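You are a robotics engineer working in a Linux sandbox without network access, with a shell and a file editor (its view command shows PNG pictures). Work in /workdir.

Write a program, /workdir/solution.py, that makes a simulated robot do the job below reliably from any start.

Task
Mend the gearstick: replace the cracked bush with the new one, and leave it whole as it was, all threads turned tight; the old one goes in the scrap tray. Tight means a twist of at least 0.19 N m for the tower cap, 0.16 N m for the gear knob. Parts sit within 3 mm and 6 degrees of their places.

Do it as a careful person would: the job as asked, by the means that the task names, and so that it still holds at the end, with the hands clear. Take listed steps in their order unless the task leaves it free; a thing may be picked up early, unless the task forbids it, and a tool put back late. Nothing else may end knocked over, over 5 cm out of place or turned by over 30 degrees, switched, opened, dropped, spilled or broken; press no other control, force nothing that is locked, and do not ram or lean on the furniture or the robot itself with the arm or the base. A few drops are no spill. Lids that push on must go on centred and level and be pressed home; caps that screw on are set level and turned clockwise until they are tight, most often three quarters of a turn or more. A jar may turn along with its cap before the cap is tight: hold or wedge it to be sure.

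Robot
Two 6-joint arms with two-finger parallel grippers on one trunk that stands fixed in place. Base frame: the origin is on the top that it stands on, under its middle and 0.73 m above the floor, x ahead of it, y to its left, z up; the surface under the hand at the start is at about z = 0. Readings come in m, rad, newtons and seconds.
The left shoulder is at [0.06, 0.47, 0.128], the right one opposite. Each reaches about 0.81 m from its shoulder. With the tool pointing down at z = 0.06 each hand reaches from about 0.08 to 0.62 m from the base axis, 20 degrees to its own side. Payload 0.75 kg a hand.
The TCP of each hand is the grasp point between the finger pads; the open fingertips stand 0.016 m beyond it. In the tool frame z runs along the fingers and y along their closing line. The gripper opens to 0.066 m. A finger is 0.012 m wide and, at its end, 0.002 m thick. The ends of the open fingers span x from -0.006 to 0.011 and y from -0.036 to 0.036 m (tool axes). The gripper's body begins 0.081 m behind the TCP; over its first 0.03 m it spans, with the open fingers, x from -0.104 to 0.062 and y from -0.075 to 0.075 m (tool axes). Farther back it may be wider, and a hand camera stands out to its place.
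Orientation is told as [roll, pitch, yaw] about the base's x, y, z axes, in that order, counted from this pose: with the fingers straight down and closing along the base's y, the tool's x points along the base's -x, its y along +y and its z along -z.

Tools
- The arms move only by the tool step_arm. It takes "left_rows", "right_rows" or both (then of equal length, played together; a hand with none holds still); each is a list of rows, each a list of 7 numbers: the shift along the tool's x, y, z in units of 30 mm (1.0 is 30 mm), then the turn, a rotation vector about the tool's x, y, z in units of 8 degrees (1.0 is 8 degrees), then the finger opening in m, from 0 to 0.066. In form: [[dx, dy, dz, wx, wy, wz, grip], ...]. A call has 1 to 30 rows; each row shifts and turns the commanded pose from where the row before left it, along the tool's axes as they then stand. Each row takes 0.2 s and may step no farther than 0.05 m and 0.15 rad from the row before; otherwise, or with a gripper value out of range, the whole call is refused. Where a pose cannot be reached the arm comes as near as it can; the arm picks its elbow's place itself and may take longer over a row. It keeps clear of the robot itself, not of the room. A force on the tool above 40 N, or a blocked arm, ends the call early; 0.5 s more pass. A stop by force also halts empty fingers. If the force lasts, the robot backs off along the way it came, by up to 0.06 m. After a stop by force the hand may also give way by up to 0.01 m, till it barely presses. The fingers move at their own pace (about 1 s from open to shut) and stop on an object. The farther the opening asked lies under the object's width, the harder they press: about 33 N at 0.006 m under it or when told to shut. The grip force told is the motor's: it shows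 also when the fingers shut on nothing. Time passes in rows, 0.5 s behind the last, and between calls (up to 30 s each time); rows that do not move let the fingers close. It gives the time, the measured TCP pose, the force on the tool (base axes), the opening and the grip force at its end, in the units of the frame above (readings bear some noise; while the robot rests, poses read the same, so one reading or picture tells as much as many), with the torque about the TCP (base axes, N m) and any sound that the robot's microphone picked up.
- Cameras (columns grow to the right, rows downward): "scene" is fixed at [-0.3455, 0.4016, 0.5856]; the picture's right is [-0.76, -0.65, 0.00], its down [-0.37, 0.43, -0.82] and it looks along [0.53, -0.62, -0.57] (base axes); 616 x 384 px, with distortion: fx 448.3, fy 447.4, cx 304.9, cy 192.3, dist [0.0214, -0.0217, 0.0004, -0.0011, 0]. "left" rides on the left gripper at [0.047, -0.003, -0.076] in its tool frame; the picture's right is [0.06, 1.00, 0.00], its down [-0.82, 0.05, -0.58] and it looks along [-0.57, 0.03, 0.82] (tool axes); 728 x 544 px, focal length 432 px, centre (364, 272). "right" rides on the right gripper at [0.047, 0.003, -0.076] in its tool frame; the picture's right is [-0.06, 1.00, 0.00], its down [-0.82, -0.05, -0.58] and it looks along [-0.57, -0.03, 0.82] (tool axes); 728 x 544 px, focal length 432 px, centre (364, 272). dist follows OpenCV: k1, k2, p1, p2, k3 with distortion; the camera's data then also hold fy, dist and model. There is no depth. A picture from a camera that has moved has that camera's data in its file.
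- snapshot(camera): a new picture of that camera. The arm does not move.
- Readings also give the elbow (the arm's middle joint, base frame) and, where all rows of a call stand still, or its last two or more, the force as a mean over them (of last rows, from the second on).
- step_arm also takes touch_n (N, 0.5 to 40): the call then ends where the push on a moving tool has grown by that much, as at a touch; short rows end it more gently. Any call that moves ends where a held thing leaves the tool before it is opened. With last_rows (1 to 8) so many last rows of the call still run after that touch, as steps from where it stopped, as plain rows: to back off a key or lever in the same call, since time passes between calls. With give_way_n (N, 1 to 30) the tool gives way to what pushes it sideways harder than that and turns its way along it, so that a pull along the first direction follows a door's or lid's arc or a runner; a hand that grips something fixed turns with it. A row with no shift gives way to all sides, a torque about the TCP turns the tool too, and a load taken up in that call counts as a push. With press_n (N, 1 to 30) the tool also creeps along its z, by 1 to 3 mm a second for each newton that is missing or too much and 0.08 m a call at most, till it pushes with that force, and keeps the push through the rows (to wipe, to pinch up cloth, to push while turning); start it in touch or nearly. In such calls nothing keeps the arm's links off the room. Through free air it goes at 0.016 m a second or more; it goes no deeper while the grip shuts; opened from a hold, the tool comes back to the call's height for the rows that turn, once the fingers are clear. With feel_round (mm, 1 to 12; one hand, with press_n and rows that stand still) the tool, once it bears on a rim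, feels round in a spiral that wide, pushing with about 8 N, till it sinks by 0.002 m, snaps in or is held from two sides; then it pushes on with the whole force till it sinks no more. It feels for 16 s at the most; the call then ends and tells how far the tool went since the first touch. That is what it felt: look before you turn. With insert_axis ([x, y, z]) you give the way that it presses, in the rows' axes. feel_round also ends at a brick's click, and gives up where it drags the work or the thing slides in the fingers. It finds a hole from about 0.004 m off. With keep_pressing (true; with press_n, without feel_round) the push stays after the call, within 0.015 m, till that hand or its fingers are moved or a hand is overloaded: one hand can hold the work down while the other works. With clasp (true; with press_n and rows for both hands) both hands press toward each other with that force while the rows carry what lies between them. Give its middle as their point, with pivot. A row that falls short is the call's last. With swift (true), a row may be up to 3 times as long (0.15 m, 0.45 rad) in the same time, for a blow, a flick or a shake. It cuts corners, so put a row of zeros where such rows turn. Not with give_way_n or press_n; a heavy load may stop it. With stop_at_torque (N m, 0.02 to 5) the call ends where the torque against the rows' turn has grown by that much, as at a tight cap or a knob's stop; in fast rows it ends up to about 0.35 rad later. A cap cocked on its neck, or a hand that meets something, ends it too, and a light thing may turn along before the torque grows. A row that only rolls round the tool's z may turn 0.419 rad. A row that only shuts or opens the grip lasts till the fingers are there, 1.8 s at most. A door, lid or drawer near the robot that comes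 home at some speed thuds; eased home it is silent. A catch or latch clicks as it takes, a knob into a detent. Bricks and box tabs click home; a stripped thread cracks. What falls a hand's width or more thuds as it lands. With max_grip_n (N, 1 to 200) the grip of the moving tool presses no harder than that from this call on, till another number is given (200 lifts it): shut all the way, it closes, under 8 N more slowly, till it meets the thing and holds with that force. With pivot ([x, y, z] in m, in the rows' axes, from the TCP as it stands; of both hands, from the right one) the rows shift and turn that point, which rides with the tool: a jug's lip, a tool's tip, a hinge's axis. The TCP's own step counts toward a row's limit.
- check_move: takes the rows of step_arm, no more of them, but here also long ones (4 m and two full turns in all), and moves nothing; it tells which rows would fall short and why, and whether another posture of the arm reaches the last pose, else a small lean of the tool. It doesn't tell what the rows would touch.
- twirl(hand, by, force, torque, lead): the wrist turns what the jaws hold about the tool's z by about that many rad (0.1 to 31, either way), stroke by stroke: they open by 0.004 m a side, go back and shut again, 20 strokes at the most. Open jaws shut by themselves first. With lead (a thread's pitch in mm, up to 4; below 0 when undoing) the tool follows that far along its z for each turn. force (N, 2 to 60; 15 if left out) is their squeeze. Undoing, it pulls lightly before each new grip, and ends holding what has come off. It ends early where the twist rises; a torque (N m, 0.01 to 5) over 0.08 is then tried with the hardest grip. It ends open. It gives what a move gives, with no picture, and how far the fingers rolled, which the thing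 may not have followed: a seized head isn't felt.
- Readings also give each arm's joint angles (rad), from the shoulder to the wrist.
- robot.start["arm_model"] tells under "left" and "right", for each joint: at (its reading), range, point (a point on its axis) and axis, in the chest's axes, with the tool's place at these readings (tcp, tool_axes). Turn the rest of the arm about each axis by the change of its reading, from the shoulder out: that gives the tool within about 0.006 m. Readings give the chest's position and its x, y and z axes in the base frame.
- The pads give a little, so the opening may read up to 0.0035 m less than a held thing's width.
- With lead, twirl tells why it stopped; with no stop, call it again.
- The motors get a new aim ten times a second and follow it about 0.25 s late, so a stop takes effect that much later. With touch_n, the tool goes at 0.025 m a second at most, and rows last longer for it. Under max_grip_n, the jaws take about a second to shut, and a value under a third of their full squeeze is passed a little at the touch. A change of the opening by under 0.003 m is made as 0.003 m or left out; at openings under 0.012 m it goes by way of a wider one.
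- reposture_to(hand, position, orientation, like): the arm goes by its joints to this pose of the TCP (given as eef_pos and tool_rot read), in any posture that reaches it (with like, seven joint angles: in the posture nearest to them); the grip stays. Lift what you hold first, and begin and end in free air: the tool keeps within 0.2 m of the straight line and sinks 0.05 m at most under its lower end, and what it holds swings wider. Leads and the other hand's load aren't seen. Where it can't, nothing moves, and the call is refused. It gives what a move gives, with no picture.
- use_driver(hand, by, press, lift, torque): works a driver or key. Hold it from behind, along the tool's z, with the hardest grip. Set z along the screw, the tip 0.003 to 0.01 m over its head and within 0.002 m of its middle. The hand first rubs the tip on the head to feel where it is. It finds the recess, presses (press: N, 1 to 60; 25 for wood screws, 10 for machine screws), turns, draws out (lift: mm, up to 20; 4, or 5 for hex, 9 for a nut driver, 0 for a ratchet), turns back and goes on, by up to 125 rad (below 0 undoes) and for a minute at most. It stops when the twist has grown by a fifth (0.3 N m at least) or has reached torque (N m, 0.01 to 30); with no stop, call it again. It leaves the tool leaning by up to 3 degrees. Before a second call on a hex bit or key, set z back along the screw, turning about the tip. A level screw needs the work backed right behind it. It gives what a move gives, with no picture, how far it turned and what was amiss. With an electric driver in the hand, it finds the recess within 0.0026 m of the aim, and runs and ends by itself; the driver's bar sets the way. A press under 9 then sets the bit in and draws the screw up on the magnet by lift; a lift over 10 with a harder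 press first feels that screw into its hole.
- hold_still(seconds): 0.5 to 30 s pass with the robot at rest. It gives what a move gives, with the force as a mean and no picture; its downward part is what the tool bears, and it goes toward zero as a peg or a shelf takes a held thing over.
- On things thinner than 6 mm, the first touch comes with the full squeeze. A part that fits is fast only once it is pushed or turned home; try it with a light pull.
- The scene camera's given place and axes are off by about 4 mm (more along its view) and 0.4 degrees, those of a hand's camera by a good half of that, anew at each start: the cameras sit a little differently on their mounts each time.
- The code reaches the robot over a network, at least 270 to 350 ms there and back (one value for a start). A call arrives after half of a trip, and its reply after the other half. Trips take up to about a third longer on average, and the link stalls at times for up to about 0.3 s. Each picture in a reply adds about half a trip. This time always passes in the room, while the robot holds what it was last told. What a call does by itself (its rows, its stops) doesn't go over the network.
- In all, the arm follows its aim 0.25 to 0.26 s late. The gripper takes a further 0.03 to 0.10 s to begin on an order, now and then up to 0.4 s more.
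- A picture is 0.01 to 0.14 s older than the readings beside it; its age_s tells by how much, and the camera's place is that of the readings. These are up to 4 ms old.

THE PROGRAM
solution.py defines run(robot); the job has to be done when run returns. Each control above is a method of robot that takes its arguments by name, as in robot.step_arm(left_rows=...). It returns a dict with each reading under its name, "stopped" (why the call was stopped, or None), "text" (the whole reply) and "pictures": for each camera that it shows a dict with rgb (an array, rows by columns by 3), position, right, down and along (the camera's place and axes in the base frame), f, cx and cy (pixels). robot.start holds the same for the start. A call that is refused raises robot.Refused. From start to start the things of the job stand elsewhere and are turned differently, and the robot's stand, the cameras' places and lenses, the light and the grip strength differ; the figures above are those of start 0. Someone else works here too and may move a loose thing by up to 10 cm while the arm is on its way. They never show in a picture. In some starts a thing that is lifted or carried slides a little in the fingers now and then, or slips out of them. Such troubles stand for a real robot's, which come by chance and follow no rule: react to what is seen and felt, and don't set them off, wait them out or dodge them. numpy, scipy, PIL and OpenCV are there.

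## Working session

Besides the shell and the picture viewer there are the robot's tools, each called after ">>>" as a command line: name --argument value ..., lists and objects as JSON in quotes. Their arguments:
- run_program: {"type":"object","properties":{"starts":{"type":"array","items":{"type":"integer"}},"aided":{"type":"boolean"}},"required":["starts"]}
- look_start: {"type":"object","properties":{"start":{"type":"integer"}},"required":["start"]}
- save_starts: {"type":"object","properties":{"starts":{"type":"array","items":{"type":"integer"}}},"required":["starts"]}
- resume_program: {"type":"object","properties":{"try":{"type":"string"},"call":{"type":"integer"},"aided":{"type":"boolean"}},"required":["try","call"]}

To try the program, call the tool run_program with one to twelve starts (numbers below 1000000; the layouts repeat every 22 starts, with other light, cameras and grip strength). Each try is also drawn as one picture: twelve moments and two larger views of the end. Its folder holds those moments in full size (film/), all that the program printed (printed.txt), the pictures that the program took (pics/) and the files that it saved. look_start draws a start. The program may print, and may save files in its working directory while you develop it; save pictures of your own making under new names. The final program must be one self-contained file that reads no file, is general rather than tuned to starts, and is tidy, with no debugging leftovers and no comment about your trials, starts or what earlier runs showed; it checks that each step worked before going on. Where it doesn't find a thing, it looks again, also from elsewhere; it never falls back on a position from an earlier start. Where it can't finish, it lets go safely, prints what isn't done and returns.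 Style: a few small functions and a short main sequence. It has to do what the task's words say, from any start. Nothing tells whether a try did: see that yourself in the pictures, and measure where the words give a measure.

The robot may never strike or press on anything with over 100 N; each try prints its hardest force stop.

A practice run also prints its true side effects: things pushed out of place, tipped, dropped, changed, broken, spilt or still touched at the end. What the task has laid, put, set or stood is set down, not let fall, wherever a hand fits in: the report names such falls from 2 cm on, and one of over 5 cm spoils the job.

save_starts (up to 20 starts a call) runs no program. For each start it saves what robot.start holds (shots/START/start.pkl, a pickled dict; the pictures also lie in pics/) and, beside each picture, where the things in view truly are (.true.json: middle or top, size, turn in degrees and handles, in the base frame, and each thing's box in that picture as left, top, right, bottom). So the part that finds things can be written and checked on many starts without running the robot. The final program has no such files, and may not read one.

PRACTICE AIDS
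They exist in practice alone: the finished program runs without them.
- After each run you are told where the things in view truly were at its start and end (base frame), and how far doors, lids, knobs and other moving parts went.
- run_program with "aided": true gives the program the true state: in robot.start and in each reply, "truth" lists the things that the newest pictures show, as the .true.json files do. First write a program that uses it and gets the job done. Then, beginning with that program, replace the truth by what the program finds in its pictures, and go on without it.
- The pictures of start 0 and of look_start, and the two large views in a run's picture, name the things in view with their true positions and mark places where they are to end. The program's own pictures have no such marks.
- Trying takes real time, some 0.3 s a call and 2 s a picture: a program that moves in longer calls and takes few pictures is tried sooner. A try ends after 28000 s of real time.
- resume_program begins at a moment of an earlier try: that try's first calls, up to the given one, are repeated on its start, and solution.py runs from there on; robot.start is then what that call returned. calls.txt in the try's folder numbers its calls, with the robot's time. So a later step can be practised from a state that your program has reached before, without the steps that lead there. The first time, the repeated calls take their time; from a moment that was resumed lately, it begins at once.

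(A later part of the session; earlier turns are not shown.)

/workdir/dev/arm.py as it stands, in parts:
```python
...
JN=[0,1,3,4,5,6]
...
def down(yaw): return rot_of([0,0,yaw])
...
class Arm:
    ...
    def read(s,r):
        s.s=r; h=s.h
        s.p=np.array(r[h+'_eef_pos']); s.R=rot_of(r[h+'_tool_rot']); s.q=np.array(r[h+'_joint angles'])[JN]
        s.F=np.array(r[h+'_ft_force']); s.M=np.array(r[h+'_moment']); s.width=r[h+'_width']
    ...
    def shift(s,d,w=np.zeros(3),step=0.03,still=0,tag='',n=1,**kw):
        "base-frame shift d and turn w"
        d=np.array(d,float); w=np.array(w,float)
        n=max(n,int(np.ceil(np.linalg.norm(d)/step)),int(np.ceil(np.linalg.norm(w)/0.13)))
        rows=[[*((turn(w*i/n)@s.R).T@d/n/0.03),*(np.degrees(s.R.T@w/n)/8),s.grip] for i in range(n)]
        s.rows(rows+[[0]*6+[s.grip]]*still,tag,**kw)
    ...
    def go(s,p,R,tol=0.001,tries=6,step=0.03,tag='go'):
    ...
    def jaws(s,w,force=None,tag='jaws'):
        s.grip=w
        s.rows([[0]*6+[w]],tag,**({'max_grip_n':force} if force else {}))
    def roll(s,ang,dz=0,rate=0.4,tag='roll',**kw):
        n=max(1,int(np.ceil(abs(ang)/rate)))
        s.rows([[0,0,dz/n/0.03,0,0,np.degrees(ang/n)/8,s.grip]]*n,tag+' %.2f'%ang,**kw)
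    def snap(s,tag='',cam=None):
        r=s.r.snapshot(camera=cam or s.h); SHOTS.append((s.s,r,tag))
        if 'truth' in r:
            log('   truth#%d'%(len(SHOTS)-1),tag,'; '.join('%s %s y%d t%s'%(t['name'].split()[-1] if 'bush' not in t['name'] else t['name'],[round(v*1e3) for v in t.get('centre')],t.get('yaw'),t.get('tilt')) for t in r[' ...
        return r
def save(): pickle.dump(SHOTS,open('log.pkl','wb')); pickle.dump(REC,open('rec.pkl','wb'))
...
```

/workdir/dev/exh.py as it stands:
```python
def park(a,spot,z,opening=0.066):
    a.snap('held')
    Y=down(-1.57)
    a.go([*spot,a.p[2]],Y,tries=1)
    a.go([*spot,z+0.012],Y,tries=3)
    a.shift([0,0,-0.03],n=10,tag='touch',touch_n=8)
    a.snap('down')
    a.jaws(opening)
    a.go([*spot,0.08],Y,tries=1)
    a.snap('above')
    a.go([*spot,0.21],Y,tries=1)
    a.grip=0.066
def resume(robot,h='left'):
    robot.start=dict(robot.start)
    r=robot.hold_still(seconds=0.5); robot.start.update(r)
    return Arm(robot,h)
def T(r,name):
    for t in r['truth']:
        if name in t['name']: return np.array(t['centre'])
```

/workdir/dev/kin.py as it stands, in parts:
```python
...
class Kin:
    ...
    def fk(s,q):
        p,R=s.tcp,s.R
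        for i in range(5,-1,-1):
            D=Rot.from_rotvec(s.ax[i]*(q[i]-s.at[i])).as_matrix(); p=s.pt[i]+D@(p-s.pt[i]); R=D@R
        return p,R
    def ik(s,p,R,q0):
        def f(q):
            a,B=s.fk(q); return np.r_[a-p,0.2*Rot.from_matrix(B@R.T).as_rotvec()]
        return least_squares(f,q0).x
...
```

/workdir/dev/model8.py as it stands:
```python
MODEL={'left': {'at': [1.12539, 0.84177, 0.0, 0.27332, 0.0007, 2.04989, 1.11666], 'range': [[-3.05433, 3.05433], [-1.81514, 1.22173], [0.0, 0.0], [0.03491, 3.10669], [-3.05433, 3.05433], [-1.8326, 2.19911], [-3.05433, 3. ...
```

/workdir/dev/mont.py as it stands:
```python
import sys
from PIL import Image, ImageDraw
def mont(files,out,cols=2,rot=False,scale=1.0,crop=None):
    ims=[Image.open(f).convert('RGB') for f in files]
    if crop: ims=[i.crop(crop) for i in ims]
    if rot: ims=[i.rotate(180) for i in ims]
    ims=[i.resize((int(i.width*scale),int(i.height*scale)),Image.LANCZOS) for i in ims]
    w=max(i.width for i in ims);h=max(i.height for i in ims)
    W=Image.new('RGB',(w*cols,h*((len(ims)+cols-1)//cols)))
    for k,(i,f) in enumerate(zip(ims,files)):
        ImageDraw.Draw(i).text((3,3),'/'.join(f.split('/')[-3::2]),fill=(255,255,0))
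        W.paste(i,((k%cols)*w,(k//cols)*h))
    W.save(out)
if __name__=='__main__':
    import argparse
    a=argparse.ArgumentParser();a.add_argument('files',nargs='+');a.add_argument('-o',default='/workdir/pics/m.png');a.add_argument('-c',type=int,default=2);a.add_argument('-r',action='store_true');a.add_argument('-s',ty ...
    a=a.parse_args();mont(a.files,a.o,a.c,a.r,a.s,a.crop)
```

```bash
cd /workdir && cat > dev/jm.py <<'E'
import sys; sys.path.insert(0,'dev')
import pickle, numpy as np
from kin import Kin, J as JN
from scipy.spatial.transform import Rotation as Rot
np.set_printoptions(precision=1,suppress=True,linewidth=220,sign=' ',floatmode='fixed')
exec(open('dev/model8.py').read())
K=Kin(MODEL['left'],(0,0,0.128))
R0=np.diag([-1.,1,-1])
def jac(q):
    p,R=K.fk(q); cols=[]
    for i in range(6):
        d=np.zeros(6); d[i]=1e-5; a,B=K.fk(q+d); cols.append(np.r_[a-p,Rot.from_matrix(B@R.T).as_rotvec()]/1e-5)
    return np.array(cols).T
rec=pickle.load(open(sys.argv[1],'rb'))
p=None
for h,rows,kw,s in rec:
    q=np.array(s['left_joint angles'])[JN]
    pm=np.array(s['left_eef_pos']); Rm=Rot.from_euler('xyz',s['left_tool_rot']).as_matrix()@R0
    if p is None or s['stopped'] or 'reach' in s['text']: p,R=pm,Rm; qc=q; print('reset')
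    else:
        for r in rows:
            p=p+R@np.array(r[:3])*0.03; R=R@Rot.from_rotvec(np.radians(np.array(r[3:6])*8)).as_matrix()
    qc=K.ik(p,R,q); qm=K.ik(pm,Rm,q)
    tau=jac(q).T@np.r_[s['left_ft_force'],s['left_moment']]
    print(pm*1e3,'cmd-q',(qc-qm)*1e3,'tau',np.array2string(tau,precision=2,floatmode='fixed'),'dq',(qm-qp)*1e3 if 'qp' in dir() else '')
    qp=qm
E
python3 dev/jm.py runs/015_start8/rec.pkl
```

```text
reset
[130.2 -11.8 106.1] cmd-q [ 0.0  0.0  0.0  0.0  0.0  0.0] tau [ 0.14 -0.82 -0.56 -0.00 -0.15 -0.08] dq 
[130.0 -14.7  87.8] cmd-q [ 0.1 -1.7  9.8 -0.9 -3.3 -0.7] tau [-0.08 -1.13 -0.64 -0.19  0.09 -0.11] dq [  1.3  24.9  20.9   0.0 -45.7   1.2]
[128.3 -13.6  87.6] cmd-q [ -3.2 -30.4  14.2  -0.9 -11.1  -5.0] tau [-0.35  1.25 -0.59 -0.14 -1.15 -0.13] dq [ 3.4 -0.3  1.3 -0.8  5.0  3.6]
[128.5 -14.4  91.8] cmd-q [-12.2 -27.2   9.7  -1.1  -6.0 -15.0] tau [ 0.24 -0.27 -3.53  0.07 -2.61  0.07] dq [ -0.4 -14.3   9.6   0.7 -14.4  -0.6]
[129.0 -13.1  92.3] cmd-q [-14.8  -5.8  -2.2   1.0  -7.1 -18.0] tau [ 0.36  1.28  3.73  0.29  2.30  0.07] dq [-0.2 -0.0 -1.7 -3.0  8.3 -0.5]
[130.7 -14.2  92.2] cmd-q [-13.5  -7.6   3.1   3.4 -13.6 -17.9] tau [ 0.04  1.39  4.12 -0.00  2.57  0.09] dq [-3.9  5.0 -8.1  2.0  3.3 -3.4]
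[131.0 -16.2  92.2] cmd-q [-12.0  -7.2   2.5  -0.3  -2.7 -14.5] tau [-0.02 -0.64 -0.69  0.13 -0.15  0.08] dq [ -1.5  -0.3   0.6   3.7 -10.8  -3.3]
[131.3 -13.8 101.6] cmd-q [ -3.4 -36.2  14.2  -2.3 -17.6  -5.0] tau [ 0.01  2.31  1.73  0.01  0.19 -0.13] dq [  0.0   0.5 -32.9  -3.4  55.1  -0.1]
[130.6 -13.0 123.3] cmd-q [ -1.9 -35.7  12.5  -2.0 -18.4  -1.7] tau [-0.20  2.12  1.21 -0.20 -0.15 -0.14] dq [  1.3 -26.4 -29.8  -0.2  44.0   0.3]
[130.3 -13.0 143.6] cmd-q [ -0.6 -29.5   2.6  -2.8  -9.8   1.6] tau [ 0.03  2.82  1.96 -0.09  0.11 -0.02] dq [  0.2 -14.4 -44.5   1.0  52.0   0.1]
[130.2 -13.2 164.6] cmd-q [  0.4 -23.8  -2.9  -3.3  -5.9  -3.6] tau [ 0.01  2.38  2.11 -0.01  0.50 -0.12] dq [  0.3  -2.8 -65.6  -0.2  69.3   8.4]
[129.9 -13.9 184.6] cmd-q [ 0.5 -5.2 -0.5 -3.8 -7.0 -5.7] tau [-0.02  1.16  3.32 -0.02  2.34  0.16] dq [  0.9   5.9 -76.3  -0.3  72.4  -9.1]
[130.4 -13.4 203.3] cmd-q [-0.3 -2.6 -5.5  1.1 -3.9 -3.2] tau [-0.29  1.34  3.55 -0.19  2.56 -0.10] dq [  1.0   6.5 -73.2  -5.3  68.0   7.4]
[ 219.4   77.1  206.0] cmd-q [-10.9 -22.3  13.9   3.0  -9.0 -16.3] tau [ 0.14 -0.29 -3.27  0.02 -2.28  0.11] dq [-245.3 -257.3  384.1   10.4 -129.3 -246.8]
[ 221.5   75.7   40.6] cmd-q [ -8.7  -1.0  22.3  -2.9 -17.5  -8.7] tau [-0.54 -1.30 -1.14 -0.16 -0.14 -0.02] dq [  -2.3  138.3  370.0   -1.7 -526.5   -9.0]
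[ 219.4   81.1   20.4] cmd-q [ -8.6  -4.4  21.1  -4.7 -12.7   1.6] tau [-0.14 -1.22 -0.82 -0.07 -0.06 -0.08] dq [  0.8  39.7  13.1  -2.5 -13.7   3.0]
[ 220.0   80.8   28.3] cmd-q [ -8.0 -25.3  18.7  -4.1 -10.5  -1.3] tau [ 0.06  0.50 -2.66 -0.12 -1.93 -0.12] dq [ -0.2 -20.0   2.0  -2.2   4.2   6.9]
reset
[ 220.1   79.8   18.4] cmd-q [ 0.0  0.0  0.0  0.0  0.0  0.0] tau [-0.09  0.22  1.10 -0.07  0.57  0.01] dq [ -0.6   7.6  26.6   3.2 -56.9  -1.3]
[ 220.4   79.4   18.4] cmd-q [-0.4 -0.4  0.7  1.8  1.4  0.6] tau [ 0.27  0.07  0.59  0.05  0.29 -0.02] dq [ 0.4  0.4 -0.7 -1.8 -1.4 -0.6]
[ 219.1   82.8   74.7] cmd-q [ -0.0  -4.7 -19.1   1.5   4.9   0.3] tau [ 0.15  1.74  1.35  0.04  0.06  0.10] dq [  0.1 -79.9 -86.4  -0.7 199.6  -0.6]
[ 220.8   78.0  212.2] cmd-q [ -0.2 -13.6   2.3   0.6 -11.2   1.8] tau [ 0.12  2.27  1.68  0.09  0.00  0.04] dq [   0.3  -82.4 -350.7    0.6  423.6   -1.8]
[ 220.7   78.0  212.9] cmd-q [ -0.2 -12.8   3.6   0.3 -12.3   1.7] tau [-0.06  1.52  0.36  0.03 -0.50  0.06] dq [ 0.0 -0.8 -1.3  0.4  1.1  0.0]
[129.4 -15.0 208.4] cmd-q [-2.0  7.4 -5.5  4.1 -2.7  4.2] tau [ 0.11  0.97  3.55  0.13  2.88 -0.08] dq [ 249.2  262.3 -387.1   -5.6  119.6  242.5]
[130.6 -14.2 206.7] cmd-q [-8.4  1.2  7.8 10.1 -7.3  3.3] tau [ 0.39 -0.14  0.85  0.04  0.97 -0.11] dq [-2.9  4.7 -2.0  0.7  6.5  5.1]
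[129.5 -15.6 207.4] cmd-q [ -9.8 -19.2   8.0   9.5  -2.1   1.0] tau [ 0.29 -0.41 -3.57  0.00 -3.16 -0.08] dq [  0.8  -3.6   3.6   4.6 -10.5   1.4]
[129.9 -13.4 208.3] cmd-q [-10.0 -18.1   5.4   9.8  -1.7  -3.8] tau [ 0.46  0.23 -2.08  0.22 -2.22 -0.12] dq [-1.1 -3.8  3.3 -0.9  6.5 -1.2]
[132.3 -15.9 111.5] cmd-q [ -2.4   0.5  18.7   6.5 -11.8  -2.0] tau [ 0.05 -1.80 -1.66 -0.02 -0.41  0.08] dq [  -5.6    0.1  324.2    3.7 -349.0   -4.2]
[130.7 -13.8  90.5] cmd-q [ 5.8  5.2 14.0  3.6 -6.1  3.2] tau [-0.46 -1.50 -1.41 -0.15 -0.34 -0.07] dq [  3.4  33.1  16.3  -2.1 -14.3   3.8]
[128.7 -13.2  93.2] cmd-q [  1.9 -21.2   9.7   7.2  -3.9  -0.4] tau [-0.06  0.01 -2.85  0.06 -2.36  0.01] dq [ 5.9 -5.9  0.7 -5.0  4.5  3.0]
[128.7 -13.5  98.1] cmd-q [ -8.1 -20.1   0.1  12.8  -3.4  -6.3] tau [-0.12  1.30 -0.65 -0.10 -1.09  0.04] dq [ -0.1 -10.1   0.2   0.4  -0.1  -0.2]
[129.6 -13.8  99.0] cmd-q [ -8.0 -17.5  -2.4  10.6  -1.7  -4.7] tau [ 0.34  2.00  0.32  0.09 -0.64  0.07] dq [-4.0 -1.5 -0.5  5.6 -1.2 -5.2]
[130.3 -15.9  95.0] cmd-q [-6.9  3.9 12.1  6.9 -3.3 -4.6] tau [ 0.24 -2.02 -1.67  0.21 -0.27  0.06] dq [ -0.5   4.5   6.2  -0.7 -19.9   1.6]
[130.2 -13.8  88.8] cmd-q [-5.8  0.0 12.8  5.4 -4.4 -4.2] tau [ 0.13 -1.97 -1.57  0.09 -0.25  0.09] dq [-0.4  8.6  6.8 -0.2 -0.3 -0.3]
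[130.4 -14.0  86.8] cmd-q [-4.3 -1.5 16.4  3.7 -8.7 -3.3] tau [ 0.26 -2.04 -1.72  0.20 -0.34  0.14] dq [-0.5  1.2  4.9  0.3 -8.0 -0.5]
[130.7 -13.5  81.2] cmd-q [-2.5  1.8  9.1  3.5 -1.2 -2.6] tau [ 0.44 -1.21 -1.33  0.35 -0.40  0.14] dq [ -0.2   0.6  18.2  -1.5 -23.1   0.2]
[130.8 -13.3  78.7] cmd-q [-0.5  6.7  1.5  2.9  5.5 -1.3] tau [ 0.44 -2.24 -2.07  0.27 -0.48  0.08] dq [ -0.4   0.4   8.0   0.3 -10.4  -0.5]
[130.8 -13.2  78.7] cmd-q [ 1.2  7.3 -7.8  3.3  3.2 -0.8] tau [ 0.23  0.37  3.31  0.23  2.36  0.01] dq [ 0.4  4.5 -7.5 -1.0 10.0  0.7]
[131.4 -15.8  78.6] cmd-q [  3.3  11.6   8.1   3.9   1.2   0.1] tau [-0.45 -3.36 -1.42 -0.13  0.34  0.02] dq [ -0.4   0.2   0.0  -0.1 -13.4  -0.3]
[131.5 -15.9  78.6] cmd-q [ 4.3 15.0 16.5  7.8 -1.0 -1.0] tau [-0.40 -5.86 -5.05 -0.09 -1.28 -0.08] dq [ 1.1  0.8 -1.3 -3.2  1.1  2.0]
```

```bash
cd /workdir && cat > dev/ex2.py <<'E'
def run(robot):
    a=resume(robot)
    g=np.array([0.129,-0.013,0])+[0.001,-0.003,-0.0015]
    Y=down(-1.57)
    a.shift([0,0,0.012])
    a.go(g+[0,0,0.083],Y)
    a.snap()
    a.jaws(0,15)
    a.snap()
    for z in np.arange(0.09,0.21,0.02):
        a.go(g+[0,0,z],Y,tries=1,step=0.01); a.snap()
    a.go(g+[0,0.05,0.2],Y); a.snap('look')
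    a.go(g+[0,0.03,0.16],Y); a.snap('look')
    a.go(g+[0,0.03,0.12],Y); a.snap('look')
    a.go(g+[0,0.03,0.2],Y)
    a.go(g+[0,0,0.2],Y); a.snap()
    for z in np.arange(0.18,0.085,-0.01):
        a.go(g+[0,0,z],Y,tries=1,step=0.01); a.snap()
    a.shift([0,0,-0.015],n=6,tag='touch',touch_n=8); a.snap()
    a.jaws(0.045); a.snap()
    save()
E
cat dev/arm.py dev/model8.py dev/exh.py dev/ex2.py > solution.py
```

```text
(no output)
```

>>> resume_program --try "015_start8" --call 292 --aided true

```text
start 8: the program ran to its end; ended at 529 s after 66 calls; force stops 0; side effects: none; picture: runs/016_start8/film.png
truly, at the start (base frame, m): gearstick middle [0.13, -0.015, 0.031], turned -90.0 degrees; gear lever rod middle [0.13, -0.015, 0.093], turned -90.0 degrees; new bush middle [0.164, 0.094, 0.016], turned -7.0 degrees; lever gaiter middle [0.13, -0.015, 0.113], turned -90.0 degrees; tower cap middle [0.13, -0.015, 0.077], turned -90.0 degrees; gear knob middle [0.13, -0.015, 0.169], turned -90.0 degrees; scrap tray top [0.047, -0.214, 0.004], turned 95.0 degrees; yellow plug middle [0.459, -0.46, 0.007], turned 90.0 degrees; yellow plug middle [0.459, -0.5, 0.007], turned 90.0 degrees; gearstick leaflet middle [0.506, -0.032, 0.133], turned -93.0 degrees; blue plug middle [0.459, -0.52, 0.007], turned 90.0 degrees; yellow test lead middle [0.303, -0.48, 0.003]; blue plug middle [0.459, -0.56, 0.007], turned 90.0 degrees; blue test lead middle [0.303, -0.54, 0.003]; spare parts board middle [0.133, 0.223, 0.005], turned -101.0 degrees; scrap tray middle [0.047, -0.214, 0.018], turned -85.0 degrees
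truly, at the end (base frame, m): gearstick middle [0.129, -0.013, 0.031], turned -90.0 degrees; gear lever rod middle [0.129, -0.013, 0.093], turned -90.0 degrees; new bush middle [0.164, 0.094, 0.016], turned -7.0 degrees; lever spring middle [0.219, 0.082, 0.008], turned -90.0 degrees; lever gaiter middle [0.261, 0.038, 0.019], turned -87.0 degrees; tower cap middle [0.264, -0.046, 0.023], turned 28.0 degrees; gear knob middle [0.259, 0.119, 0.019], turned -141.0 degrees; cracked bush middle [0.129, -0.013, 0.064], turned -94.0 degrees; scrap tray top [0.047, -0.214, 0.004], turned 95.0 degrees; yellow plug middle [0.459, -0.46, 0.007], turned 90.0 degrees; scrap tray middle [0.047, -0.214, 0.018], turned -85.0 degrees; yellow plug middle [0.459, -0.5, 0.007], turned 90.0 degrees; spare parts board middle [0.133, 0.223, 0.005], turned -101.0 degrees; blue plug middle [0.459, -0.52, 0.007], turned 90.0 degrees; yellow test lead middle [0.303, -0.48, 0.003]; blue plug middle [0.459, -0.56, 0.007], turned 90.0 degrees
```

```bash
cd /workdir && dev/L | sed -e 's/gaiter \[261,38,19\] y-87 t0; //; s/knob \[259,119,19\] y-141 t0//; s/cap \[264,-46,23\] y28 t0; //; s/spring \[219,82,8\]; //'; ls runs/016*/pics | grep png | tr '\n' ' '; tail -1 runs/016*/calls.txt
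```

```text
go n=3 e=[0.1 0.2 0.0] t 459.0 p [129.9 -16.2 81.5] r [-0.1 -0.1 -89.9] F [2.2 -13.0 -1.0] M [-0.08,0.0,0.08] w 50.1 0.1 q7 -0.14 
 truth#0 rod [129,-13,93]; ; cracked bush [129,-13,64] y-91 t0
jaws t 461.6 p [129.9 -15.3 82.0] r [0.0 -0.2 -90.0] F [2.1 -12.8 -0.5] M [0.13,0.03,-0.13] w 30.6 12.4 q7 -0.14 
 truth#1 rod [129,-13,93]; ; cracked bush [129,-13,64] y-92 t0
go n=0 e=[0.3 -0.6 0.4] t 463.5 p [129.7 -15.4 88.1] r [-0.1 0.1 -90.0] F [-0.1 4.4 -5.0] M [-0.08,-0.02,-0.06] w 30.6 12.1 q7 -0.14 
 truth#2 rod [129,-13,93]; ; cracked bush [129,-13,71] y-92 t0
go n=0 e=[0.2 -0.6 3.0] t 465.9 p [129.8 -15.4 105.5] r [-0.1 0.4 -90.0] F [0.6 1.0 -5.7] M [-0.11,-0.04,-0.06] w 30.6 12.4 q7 -0.14 
 truth#3 rod [129,-13,93]; ; cracked bush [129,-13,88] y-92 t0
go n=0 e=[0.0 0.2 0.7] t 468.1 p [130.0 -16.2 127.8] r [0.1 -0.2 -90.1] F [0.8 1.2 -5.6] M [-0.13,0.07,-0.13] w 30.6 12.9 q7 -0.14 
 truth#4 rod [129,-13,93]; ; cracked bush [129,-14,110] y-92 t0
go n=0 e=[0.3 0.9 -4.1] t 470.4 p [129.7 -16.9 152.6] r [0.1 -0.2 -90.0] F [0.4 4.0 -5.0] M [-0.08,0.03,-0.13] w 30.6 12.6 q7 -0.14 
 truth#5 rod [129,-14,93] y-90 t1; ; cracked bush [129,-15,135] y-92 t0
go n=0 e=[0.5 0.2 2.2] t 472.5 p [129.5 -16.2 166.3] r [0.1 0.1 -90.0] F [-0.4 0.7 -5.4] M [-0.08,-0.02,-0.03] w 30.4 12.6 q7 -0.14 
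 truth#6 rod [129,-13,93]; ; cracked bush [129,-14,149] y-92 t0
go n=0 e=[0.7 -1.2 0.0] t 474.7 p [129.3 -14.8 188.5] r [0.0 0.2 -90.0] F [0.6 0.4 -5.3] M [-0.09,-0.03,-0.09] w 30.4 12.6 q7 -0.14 
 truth#7 rod [129,-13,93]; ; cracked bush [128,-12,171] y-92 t0
go n=2 e=[0.8 -0.5 -0.4] t 478.1 p [129.2 34.5 198.9] r [-0.2 -0.1 -90.0] F [-0.6 1.2 1.7] M [-0.15,0.04,0.13] w 30.4 12.1 q7 -0.16 
 truth#8 look rod [129,-13,93]; ; cracked bush [128,37,181] y-92 t0
go n=5 e=[-1.3 0.1 1.3] t 487.1 p [131.3 13.9 157.2] r [0.1 0.1 -89.9] F [0.9 -6.9 2.5] M [0.09,0.08,0.0] w 30.4 12.9 q7 -0.15 
 truth#9 look rod [129,-13,93]; ; cracked bush [130,16,139] y-92 t0
go n=5 e=[-0.2 0.8 -1.1] t 494.7 p [130.2 13.2 119.6] r [0.1 -0.3 -90.0] F [2.0 -3.2 -2.6] M [0.12,-0.03,0.08] w 30.3 16.1 q7 -0.15 
 truth#10 look rod [129,-13,93]; ; cracked bush [129,15,101] y-92 t0
go n=3 e=[0.2 0.5 0.1] t 499.6 p [129.8 13.5 198.4] r [0.0 0.3 -90.0] F [-0.8 6.3 -1.5] M [-0.15,0.05,-0.06] w 30.3 16.2 q7 -0.15 
go n=2 e=[-0.5 0.7 0.8] t 502.5 p [130.5 -16.7 197.7] r [0.0 0.3 -90.0] F [1.7 -10.7 0.6] M [-0.1,0.04,-0.16] w 30.3 16.4 q7 -0.14 
 truth#11 rod [129,-13,93]; ; cracked bush [129,-14,180] y-92 t0
go n=0 e=[-0.3 1.1 -1.0] t 504.7 p [130.3 -17.1 179.5] r [0.1 -0.3 -89.7] F [2.5 -16.2 3.6] M [0.11,0.0,-0.02] w 30.3 15.7 q7 -0.14 
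 truth#12 rod [129,-13,93]; ; cracked bush [129,-15,162] y-92 t0
go n=0 e=[0.7 -1.0 -0.8] t 506.7 p [129.3 -15.0 169.3] r [0.0 0.0 -89.7] F [2.2 -16.0 3.3] M [0.1,0.09,0.04] w 30.3 16.2 q7 -0.14 
 truth#13 rod [129,-13,93]; ; cracked bush [128,-13,151] y-92 t0
go n=0 e=[0.6 1.0 -3.1] t 508.8 p [129.4 -17.0 161.6] r [0.0 -0.3 -90.2] F [0.3 -1.4 3.1] M [0.11,0.01,0.03] w 30.3 16.5 q7 -0.15 
 truth#14 rod [129,-14,93] y-90 t1; ; cracked bush [128,-15,143] y-92 t0
go n=0 e=[0.6 1.0 -0.0] t 510.9 p [129.4 -17.0 148.5] r [0.0 -0.1 -90.2] F [1.4 -2.6 3.9] M [0.13,0.0,-0.01] w 30.3 16.1 q7 -0.15 
 truth#15 rod [129,-14,93] y-90 t1; ; cracked bush [128,-15,130] y-92 t0
go n=0 e=[1.0 -0.2 1.4] t 513.0 p [129.0 -15.8 137.1] r [0.0 0.1 -90.1] F [1.4 -4.2 3.1] M [0.12,-0.04,-0.1] w 30.3 15.8 q7 -0.14 
 truth#16 rod [129,-13,93]; ; cracked bush [128,-14,119] y-92 t0
go n=0 e=[0.5 0.5 -1.2] t 514.9 p [129.5 -16.5 129.7] r [0.0 -0.2 -90.1] F [-0.5 -1.4 3.5] M [0.13,-0.04,-0.08] w 30.3 15.7 q7 -0.14 
 truth#17 rod [129,-14,93] y-90 t1; ; cracked bush [128,-14,112] y-92 t0
go n=0 e=[0.8 -1.0 0.1] t 517.0 p [129.2 -15.0 118.4] r [0.0 0.0 -90.1] F [-0.4 -2.7 2.4] M [0.0,-0.08,-0.1] w 30.3 15.8 q7 -0.14 
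 truth#18 rod [129,-13,93]; ; cracked bush [128,-13,100] y-92 t0
go n=0 e=[0.6 -0.6 -1.5] t 518.9 p [129.4 -15.4 110.0] r [0.0 0.0 -90.0] F [0.7 -1.7 4.1] M [0.15,-0.02,-0.07] w 30.3 16.6 q7 -0.14 
 truth#19 rod [129,-13,93]; ; cracked bush [129,-13,92] y-92 t0
go n=0 e=[0.3 -0.8 0.3] t 521.0 p [129.7 -15.2 98.2] r [0.0 0.0 -90.0] F [-0.1 -1.9 3.7] M [0.12,-0.07,-0.07] w 30.3 15.9 q7 -0.14 
 truth#20 rod [129,-13,93]; ; cracked bush [129,-13,80] y-92 t0
go n=0 e=[0.0 0.1 -0.8] t 522.9 p [130.0 -16.1 89.3] r [0.0 0.0 -90.0] F [-0.6 0.0 5.9] M [0.01,-0.02,-0.06] w 30.3 16.3 q7 -0.14 
 truth#21 rod [129,-13,93]; ; cracked bush [129,-14,71] y-92 t0
touch t 525.4 p [130.2 -13.5 87.5] r [-0.1 0.6 -89.6] F [-1.3 8.7 -2.0] M [-0.18,0.04,-0.04] w 30.4 16.4 q7 -0.14 stopped in row 5 (left hand): the force on the tool changed by as much as was asked; the commanded pose now lies on the row's line,as far along as the tool got 
 truth#22 rod [129,-11,93] y-90 t2; ; cracked bush [129,-12,70] y-92 t7
jaws t 528.1 p [130.0 -13.3 87.7] r [-0.2 0.7 -89.6] F [-0.8 2.0 -1.4] M [-0.09,-0.1,0.03] w 45.4 0.1 q7 -0.14 
 truth#23 rod [129,-13,93]; ; cracked bush [129,-13,64] y-94 t0
341_left.png 347_left.png 349_left.png 351_left.png 353_left.png 356_left.png 358_left.png 360_left.png 362_left.png 365_left.png 372_left.png 379_left.png 385_left.png 387_left.png 389_left.png 391_left.png 393_left.png 395_left.png 397_left.png 399_left.png 401_left.png 404_left.png 406_left.png 408_left.png 410_left.png 358 528.4 s snapshot
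```

```bash
cd /workdir && P=runs/016_start8/pics; python3 dev/mont.py -r -c 3 -s 0.8 $P/349_left.png $P/365_left.png $P/379_left.png $P/387_left.png $P/391_left.png $P/408_left.png -o pics/m1.png
```

```text
(no output)
```

View /workdir/pics/m1.png

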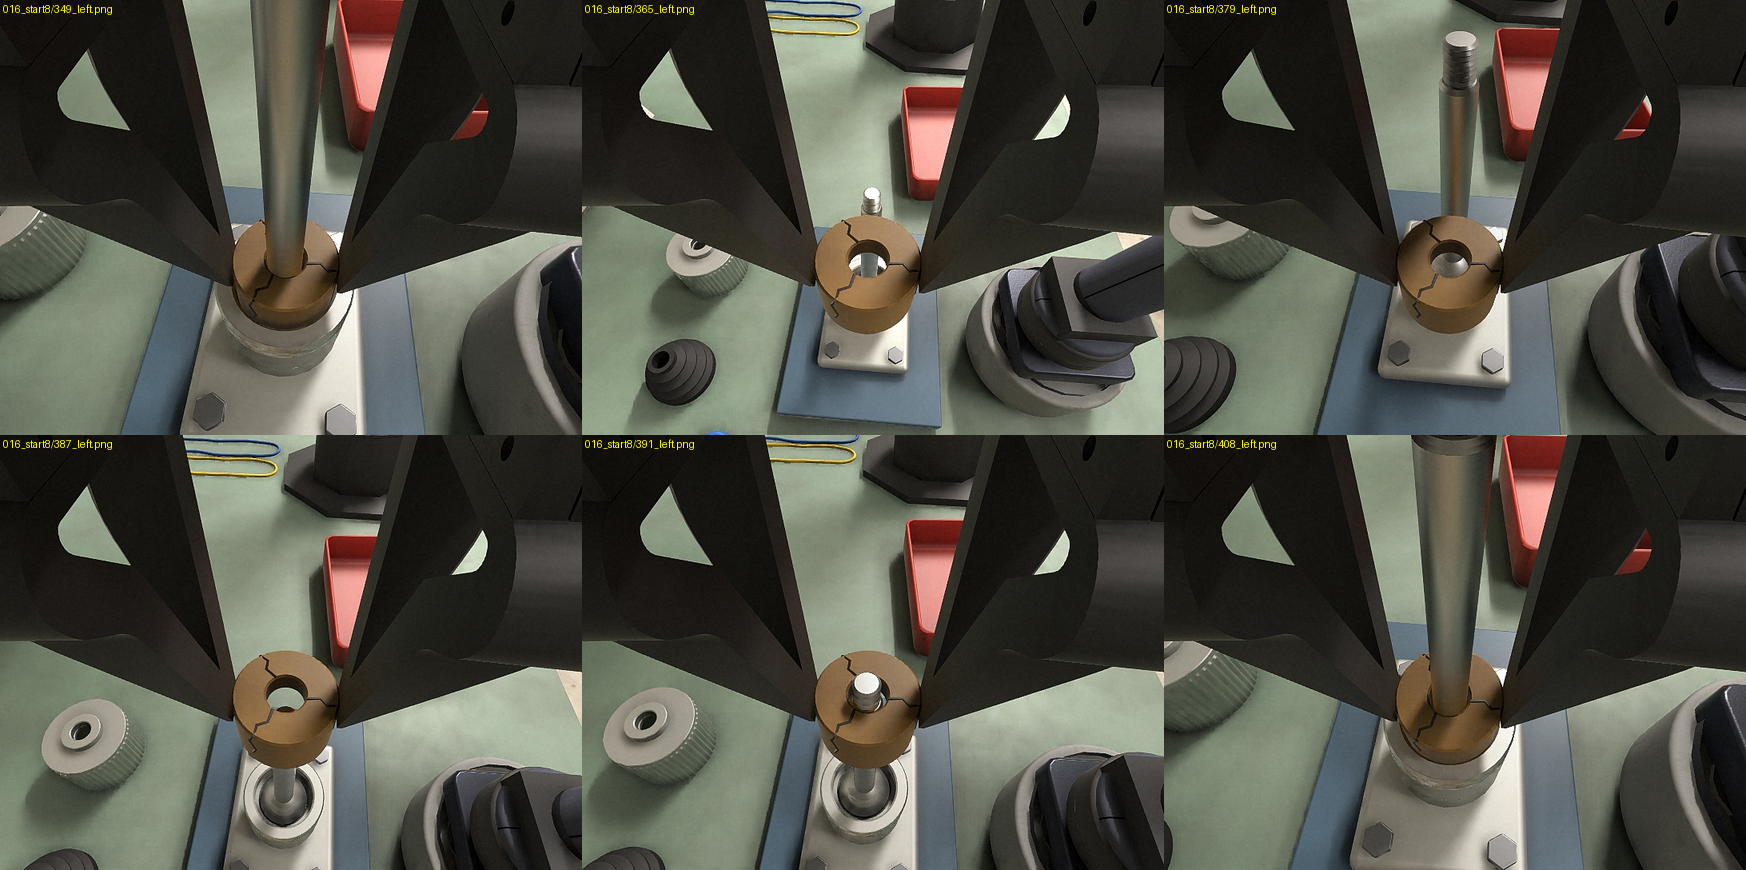

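```bash
cd /workdir && cat >> dev/exh.py <<'E'
OFF=np.array([0.001,-0.002,-0.0015])
def pick(a,name,dz,opening,force,guess):
    Y=down(-1.57)
    a.go([*guess,0.19],Y,tries=1); a.grip=opening
    a.go([*guess,0.09],Y,tries=1)
    c=T(a.snap(),name)
    a.go(c+OFF+[0,0,0.05],Y,tries=2)
    a.go(c+OFF+[0,0,dz],Y)
    a.jaws(0,force)
    r=a.snap()
    a.go([*a.p[:2],0.2],Y,tries=1)
def align(a,name,z,g,off=(0,0)):
    Y=down(-1.57)
    a.go([*g[:2],z],Y)
    r=a.snap()
    e=T(r,'rod')-T(r,name)
    xy=a.p[:2]+e[:2]+off
    a.go([*xy,z],Y); a.snap()
    return xy
E
cat > dev/ex2.py <<'E'
def run(robot):
    a=resume(robot)
    g=np.array([0.129,-0.013,0])+OFF
    Y=down(-1.57)
    a.go(g+[0,0,0.2],Y,tries=1)
    pick(a,'spring',0.011,0.04,12,(0.219,0.082))
    xy=align(a,'spring',0.19,g)
    for z in list(np.arange(0.18,0.145,-0.01))+[0.13,0.11,0.097]:
        a.go([*xy,z],Y,tries=1,step=0.01); a.snap()
    a.jaws(0.04); a.snap()
    a.go(g+[0,0,0.2],Y,tries=1)
    pick(a,'cap',0.009,0.066,20,(0.264,-0.046))
    xy=align(a,'cap',0.2,g)
    for z in [0.18,0.165,0.155,0.145,0.13,0.115,0.105,0.097]:
        a.go([*xy,z],Y,tries=1,step=0.01); a.snap()
    save()
E
cat dev/arm.py dev/model8.py dev/exh.py dev/ex2.py > solution.py
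```

```text
(no output)
```

>>> resume_program --try "016_start8" --call 358 --aided true

```text
start 8: the program ran to its end; ended at 619 s after 71 calls; force stops 0; side effects: gl cap is still touched; picture: runs/017_start8/film.png
truly, at the start (base frame, m): gearstick middle [0.13, -0.015, 0.031], turned -90.0 degrees; gear lever rod middle [0.13, -0.015, 0.093], turned -90.0 degrees; new bush middle [0.164, 0.094, 0.016], turned -7.0 degrees; lever gaiter middle [0.13, -0.015, 0.113], turned -90.0 degrees; tower cap middle [0.13, -0.015, 0.077], turned -90.0 degrees; gear knob middle [0.13, -0.015, 0.169], turned -90.0 degrees; scrap tray top [0.047, -0.214, 0.004], turned 95.0 degrees; yellow plug middle [0.459, -0.46, 0.007], turned 90.0 degrees; yellow plug middle [0.459, -0.5, 0.007], turned 90.0 degrees; gearstick leaflet middle [0.506, -0.032, 0.133], turned -93.0 degrees; blue plug middle [0.459, -0.52, 0.007], turned 90.0 degrees; yellow test lead middle [0.303, -0.48, 0.003]; blue plug middle [0.459, -0.56, 0.007], turned 90.0 degrees; blue test lead middle [0.303, -0.54, 0.003]; spare parts board middle [0.133, 0.223, 0.005], turned -101.0 degrees; scrap tray middle [0.047, -0.214, 0.018], turned -85.0 degrees
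truly, at the end (base frame, m): gearstick middle [0.129, -0.013, 0.031], turned -90.0 degrees; gear lever rod middle [0.129, -0.011, 0.093], turned -91.0 degrees; new bush middle [0.164, 0.094, 0.016], turned -7.0 degrees; lever gaiter middle [0.261, 0.038, 0.019], turned -87.0 degrees; tower cap middle [0.128, -0.012, 0.09], turned 29.0 degrees; gear knob middle [0.259, 0.119, 0.019], turned -141.0 degrees; scrap tray top [0.047, -0.214, 0.004], turned 95.0 degrees; yellow plug middle [0.459, -0.46, 0.007], turned 90.0 degrees; scrap tray middle [0.047, -0.214, 0.018], turned -85.0 degrees; yellow plug middle [0.459, -0.5, 0.007], turned 90.0 degrees; spare parts board middle [0.133, 0.223, 0.005], turned -101.0 degrees; blue plug middle [0.459, -0.52, 0.007], turned 90.0 degrees; yellow test lead middle [0.303, -0.48, 0.003]; blue plug middle [0.459, -0.56, 0.007], turned 90.0 degrees; blue test lead middle [0.303, -0.54, 0.003]; gearstick leaflet middle [0.506, -0.032, 0.133], turned -93.0 degrees
```

```bash
cd /workdir && dev/L | sed -e 's/gaiter \[261,38,19\] y-87 t0; //; s/knob \[259,119,19\] y-141 t0//; s/cap \[264,-46,23\] y28 t0; //; s/spring \[219,82,8\]; //; s/; cracked bush \[129,-13,64\] y-94 t0//; s/M \[.*\] w/w/'; tail -1 runs/017*/calls.txt
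```

```text
go n=0 e=[-1.3 2.1 0.6] t 531.8 p [131.3 -17.1 197.9] r [0.0 0.6 -89.6] F [-1.9 4.3 -5.9] w 45.4 0.1 q7 -0.14 
go n=0 e=[-3.3 1.6 2.0] t 534.0 p [222.3 80.4 188.0] r [-0.2 -0.4 -89.6] F [3.9 -11.3 2.3] w 45.4 0.0 q7 -0.39 
go n=0 e=[-0.1 2.4 -1.9] t 535.9 p [219.1 79.6 91.9] r [0.0 -0.2 -90.4] F [1.7 -1.2 2.4] w 39.9 0.1 q7 -0.40 
 truth#0 rod [129,-13,93]; 
go n=1 e=[0.5 0.3 -1.0] t 537.9 p [219.5 79.7 57.5] r [0.1 -0.2 -90.0] F [1.7 -1.3 3.9] w 39.9 0.0 q7 -0.39 
go n=1 e=[0.7 -0.5 1.2] t 539.5 p [219.3 80.5 16.3] r [0.1 -0.1 -90.0] F [-0.5 -1.4 3.0] w 39.9 0.1 q7 -0.39 
jaws t 542.3 p [221.6 82.7 15.2] r [0.0 0.2 -89.8] F [-0.2 0.9 3.6] w 17.2 9.9 q7 -0.39 
 truth#1 rod [129,-13,93]; spring [221,83,8]; 
go n=0 e=[0.0 6.3 3.7] t 545.5 p [221.6 76.4 196.3] r [-0.3 0.7 -89.8] F [-0.3 2.3 -5.5] w 17.2 10.1 q7 -0.39 
go n=3 e=[0.4 0.6 0.0] t 550.2 p [129.6 -15.6 190.0] r [0.0 0.0 -89.9] F [0.3 -4.4 4.6] w 17.2 9.4 q7 -0.14 
 truth#2 rod [129,-13,93]; spring [129,-15,183] y-91 t1; 
go n=4 e=[0.0 0.1 -0.3] t 556.2 p [129.6 -13.7 190.3] r [0.0 -0.2 -89.9] F [1.5 -14.7 4.0] w 17.2 9.9 q7 -0.14 
 truth#3 rod [129,-13,93]; spring [129,-13,184] y-91 t1; 
go n=0 e=[-0.2 0.6 0.3] t 558.3 p [129.8 -14.2 179.7] r [0.0 -0.1 -89.9] F [1.5 -14.5 3.9] w 17.2 9.8 q7 -0.14 
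 truth#4 rod [129,-13,93]; spring [129,-13,173] y-91 t1; 
go n=0 e=[-0.1 -0.5 0.3] t 560.2 p [129.7 -13.1 169.7] r [0.0 0.0 -89.9] F [1.5 -16.5 2.4] w 17.2 9.5 q7 -0.14 
 truth#5 rod [129,-13,93]; spring [129,-12,163] y-91 t1; 
go n=0 e=[-0.2 0.0 -2.4] t 562.1 p [129.8 -13.6 162.4] r [0.0 -0.1 -89.9] F [2.1 -14.6 3.0] w 17.2 10.0 q7 -0.14 
 truth#6 rod [129,-13,93]; spring [129,-13,156] y-91 t1; 
go n=0 e=[-0.7 0.2 -0.1] t 564.4 p [130.3 -13.8 150.1] r [0.1 -0.3 -89.9] F [1.8 -4.9 3.8] w 17.2 9.6 q7 -0.14 
 truth#7 rod [129,-13,93]; spring [129,-13,143] y-91 t1; 
go n=0 e=[-1.3 0.9 -0.8] t 566.7 p [130.9 -14.5 130.8] r [0.3 0.0 -90.1] F [-1.0 -1.3 4.8] w 17.2 9.8 q7 -0.15 
 truth#8 rod [129,-13,93]; spring [130,-14,124] y-91 t0; 
go n=0 e=[-0.3 0.3 -1.0] t 569.0 p [129.9 -13.9 111.0] r [-0.1 0.3 -89.9] F [0.7 -1.9 3.0] w 17.2 9.6 q7 -0.14 
 truth#9 rod [129,-13,93]; spring [129,-13,104] y-91 t1; 
go n=0 e=[0.1 -0.4 1.6] t 571.2 p [129.5 -13.2 95.4] r [-0.1 -0.3 -89.8] F [1.7 -3.6 3.6] w 17.2 10.0 q7 -0.14 
 truth#10 rod [129,-13,93]; spring [129,-13,89] y-91 t1; 
jaws t 573.7 p [129.3 -13.7 95.1] r [-0.1 -0.4 -89.8] F [0.5 -5.5 0.7] w 40.0 0.1 q7 -0.14 
 truth#11 rod [129,-13,93]; spring [129,-13,82] y-91 t0; 
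go n=0 e=[0.2 0.3 2.8] t 576.2 p [129.8 -15.3 195.7] r [-0.1 0.5 -89.9] F [-0.5 3.8 -4.8] w 40.0 0.1 q7 -0.14 
go n=0 e=[22.8 -3.2 -5.3] t 578.2 p [241.2 -42.8 195.3] r [-0.1 -0.1 -89.7] F [-3.1 7.6 -1.2] w 40.0 0.0 q7 -0.34 ['left hand out of reach,approached as far as the arm can: row 5 (row 5: the arm is stretched; short by 0.027 m and 0.0 rad)']
go n=0 e=[5.0 0.9 2.6] t 580.2 p [259.0 -46.9 87.4] r [-0.3 0.2 -90.1] F [7.3 -21.3 1.1] w 66.0 0.0 q7 -0.37 
 truth#12 rod [129,-13,93]; spring [129,-13,82] y-91 t0; 
go n=1 e=[-1.5 -0.5 1.2] t 583.4 p [266.5 -47.5 70.3] r [0.0 -0.1 -90.1] F [2.1 -3.3 3.7] w 66.0 0.0 q7 -0.38 
go n=1 e=[-0.4 -0.9 0.7] t 584.9 p [265.4 -47.1 29.8] r [0.0 0.2 -90.0] F [2.4 -2.3 3.2] w 66.0 0.1 q7 -0.38 
jaws t 586.6 p [264.7 -46.7 28.2] r [0.2 0.3 -90.0] F [-2.6 8.7 1.5] w 51.9 19.4 q7 -0.38 
 truth#13 rod [129,-13,93]; spring [129,-13,82] y-91 t0; 
go n=0 e=[0.6 2.2 31.7] t 589.2 p [264.1 -48.9 168.3] r [0.1 -0.4 -90.1] F [-3.5 6.6 -0.9] w 51.9 19.4 q7 -0.38 ['left hand out of reach,approached as far as the arm can: row 6 (row 6: the arm is stretched; short by 0.012 m and 0.0 rad)']
go n=5 e=[0.4 -1.5 -1.3] t 598.0 p [129.6 -13.5 201.3] r [-0.1 0.5 -89.9] F [-1.8 3.3 -5.4] w 51.9 19.1 q7 -0.14 
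 truth#14 rod [129,-13,93]; spring [128,-13,82] y-98 t0; cap [129,-12,196] y30 t17; ; cracked bush [129,-13,64] y-93 t0
go n=2 e=[-0.3 -0.8 -0.2] t 601.3 p [129.9 -13.7 200.2] r [0.0 -0.2 -89.9] F [1.7 -17.3 3.8] w 51.9 19.5 q7 -0.14 
 truth#15 rod [129,-13,93]; spring [128,-13,82] y-98 t0; cap [129,-12,194] y30 t17; ; cracked bush [129,-13,64] y-93 t0
go n=0 e=[-0.5 -0.2 -1.6] t 603.6 p [130.1 -14.3 181.6] r [0.0 0.0 -90.2] F [1.7 -14.2 3.1] w 51.9 19.4 q7 -0.15 
 truth#16 rod [129,-13,93]; spring [128,-13,82] y-98 t0; cap [129,-12,176] y29 t17; ; cracked bush [129,-13,64] y-93 t0
go n=0 e=[-0.2 -0.6 2.5] t 605.7 p [129.8 -13.9 162.5] r [0.0 -0.1 -89.9] F [2.6 -16.0 1.9] w 51.9 19.7 q7 -0.14 
 truth#17 rod [129,-13,93]; spring [128,-13,82] y-98 t0; cap [129,-12,157] y30 t17; ; cracked bush [129,-13,64] y-93 t0
go n=0 e=[-0.7 -0.2 -3.8] t 607.8 p [130.3 -14.3 158.8] r [0.1 -0.3 -89.9] F [-0.4 0.3 1.4] w 51.9 18.6 q7 -0.14 
 truth#18 rod [129,-13,93]; spring [128,-13,82] y-98 t0; cap [129,-13,153] y30 t17; ; cracked bush [129,-13,64] y-93 t0
go n=0 e=[-0.7 0.6 -0.4] t 609.9 p [130.3 -15.1 145.4] r [0.0 0.1 -89.9] F [-0.5 4.4 -1.7] w 51.9 19.4 q7 -0.14 
 truth#19 rod [129,-11,93] y-90 t1; spring [129,-13,82] y-98 t0; cap [129,-13,139] y30 t17; ; cracked bush [129,-13,64] y-93 t0
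go n=0 e=[-0.8 1.4 -2.2] t 612.0 p [130.4 -15.9 132.2] r [0.0 -0.2 -89.9] F [0.9 -5.9 3.8] w 51.9 19.0 q7 -0.14 
 truth#20 rod [129,-11,93] y-90 t2; spring [129,-12,82] y-98 t0; cap [129,-14,125] y30 t17; ; cracked bush [129,-13,64] y-93 t0
go n=0 e=[-0.3 0.4 0.3] t 614.0 p [129.9 -14.9 114.7] r [0.0 0.0 -89.8] F [0.3 -3.7 3.7] w 51.7 18.9 q7 -0.14 
 truth#21 rod [129,-11,93] y-91 t2; spring [129,-12,82] y-99 t1; cap [129,-14,109] y30 t14; ; cracked bush [129,-13,64] y-93 t1
go n=0 e=[-0.1 -0.2 1.7] t 616.1 p [129.7 -14.3 103.3] r [0.1 -0.4 -89.8] F [1.3 -5.6 4.4] w 51.7 19.5 q7 -0.14 
 truth#22 rod [129,-11,93] y-91 t2; spring [128,-12,82] y-99 t1; cap [129,-13,98] y30 t12; ; cracked bush [129,-13,64] y-93 t1
go n=0 e=[0.5 -1.0 1.3] t 618.0 p [129.1 -13.5 95.7] r [-0.1 0.4 -90.1] F [0.4 3.2 1.1] w 51.9 20.1 q7 -0.14 
 truth#23 rod [129,-11,93] y-91 t2; spring [128,-12,82] y-99 t1; cap [128,-12,90] y29 t9; ; cracked bush [129,-13,64] y-93 t1
429 618.4 s snapshot
```

```bash
cd /workdir && grep -n " 576\.\| 586\." runs/017*/calls.txt; cat > dev/ex2.py <<'E'
def run(robot):
    a=resume(robot)
    g=np.array([0.129,-0.013,0])+OFF
    Y=down(-1.57)
    a.go([0.264,-0.046,0.12],Y,tries=1)
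    a.go([0.22,0.0,0.21],Y,tries=1)
    xy=align(a,'cap',0.205,g)
    for z in [0.18,0.165,0.155,0.145,0.13,0.115,0.105,0.097]:
        a.go([*xy,z],Y,tries=1,step=0.01); a.snap()
    a.roll(a.q[5]-2.85); a.snap()
    a.rows([[0]*6+[0]]*8,'press',press_n=4); a.snap()
    for k in range(3):
        a.roll(1.9,press_n=4,stop_at_torque=0.3); a.snap()
    save()
E
cat dev/arm.py dev/model8.py dev/exh.py dev/ex2.py > solution.py
```

```text
394:394 576.2 s step_arm
401:401 586.6 s step_arm
```

>>> resume_program --try "017_start8" --call 401 --aided true

```text
start 8: the program ran to its end; ended at 628 s after 34 calls; force stops 0; side effects: gl cap is still touched; picture: runs/018_start8/film.png
truly, at the start (base frame, m): gearstick middle [0.13, -0.015, 0.031], turned -90.0 degrees; gear lever rod middle [0.13, -0.015, 0.093], turned -90.0 degrees; new bush middle [0.164, 0.094, 0.016], turned -7.0 degrees; lever gaiter middle [0.13, -0.015, 0.113], turned -90.0 degrees; tower cap middle [0.13, -0.015, 0.077], turned -90.0 degrees; gear knob middle [0.13, -0.015, 0.169], turned -90.0 degrees; scrap tray top [0.047, -0.214, 0.004], turned 95.0 degrees; yellow plug middle [0.459, -0.46, 0.007], turned 90.0 degrees; yellow plug middle [0.459, -0.5, 0.007], turned 90.0 degrees; gearstick leaflet middle [0.506, -0.032, 0.133], turned -93.0 degrees; blue plug middle [0.459, -0.52, 0.007], turned 90.0 degrees; yellow test lead middle [0.303, -0.48, 0.003]; blue plug middle [0.459, -0.56, 0.007], turned 90.0 degrees; blue test lead middle [0.303, -0.54, 0.003]; spare parts board middle [0.133, 0.223, 0.005], turned -101.0 degrees; scrap tray middle [0.047, -0.214, 0.018], turned -85.0 degrees
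truly, at the end (base frame, m): gearstick middle [0.129, -0.013, 0.031], turned -90.0 degrees; gear lever rod middle [0.129, -0.013, 0.093], turned -90.0 degrees; new bush middle [0.164, 0.094, 0.016], turned -7.0 degrees; lever gaiter middle [0.261, 0.038, 0.019], turned -87.0 degrees; tower cap middle [0.129, -0.013, 0.081], turned -126.0 degrees; gear knob middle [0.259, 0.119, 0.019], turned -141.0 degrees; scrap tray top [0.047, -0.214, 0.004], turned 95.0 degrees; scrap tray middle [0.047, -0.214, 0.018], turned -85.0 degrees; yellow plug middle [0.459, -0.46, 0.007], turned 90.0 degrees; yellow plug middle [0.459, -0.5, 0.007], turned 90.0 degrees; spare parts board middle [0.133, 0.223, 0.005], turned -101.0 degrees; blue plug middle [0.459, -0.52, 0.007], turned 90.0 degrees; yellow test lead middle [0.303, -0.48, 0.003]; blue plug middle [0.459, -0.56, 0.007], turned 90.0 degrees; blue test lead middle [0.303, -0.54, 0.003]; gearstick leaflet middle [0.506, -0.032, 0.133], turned -93.0 degrees
```

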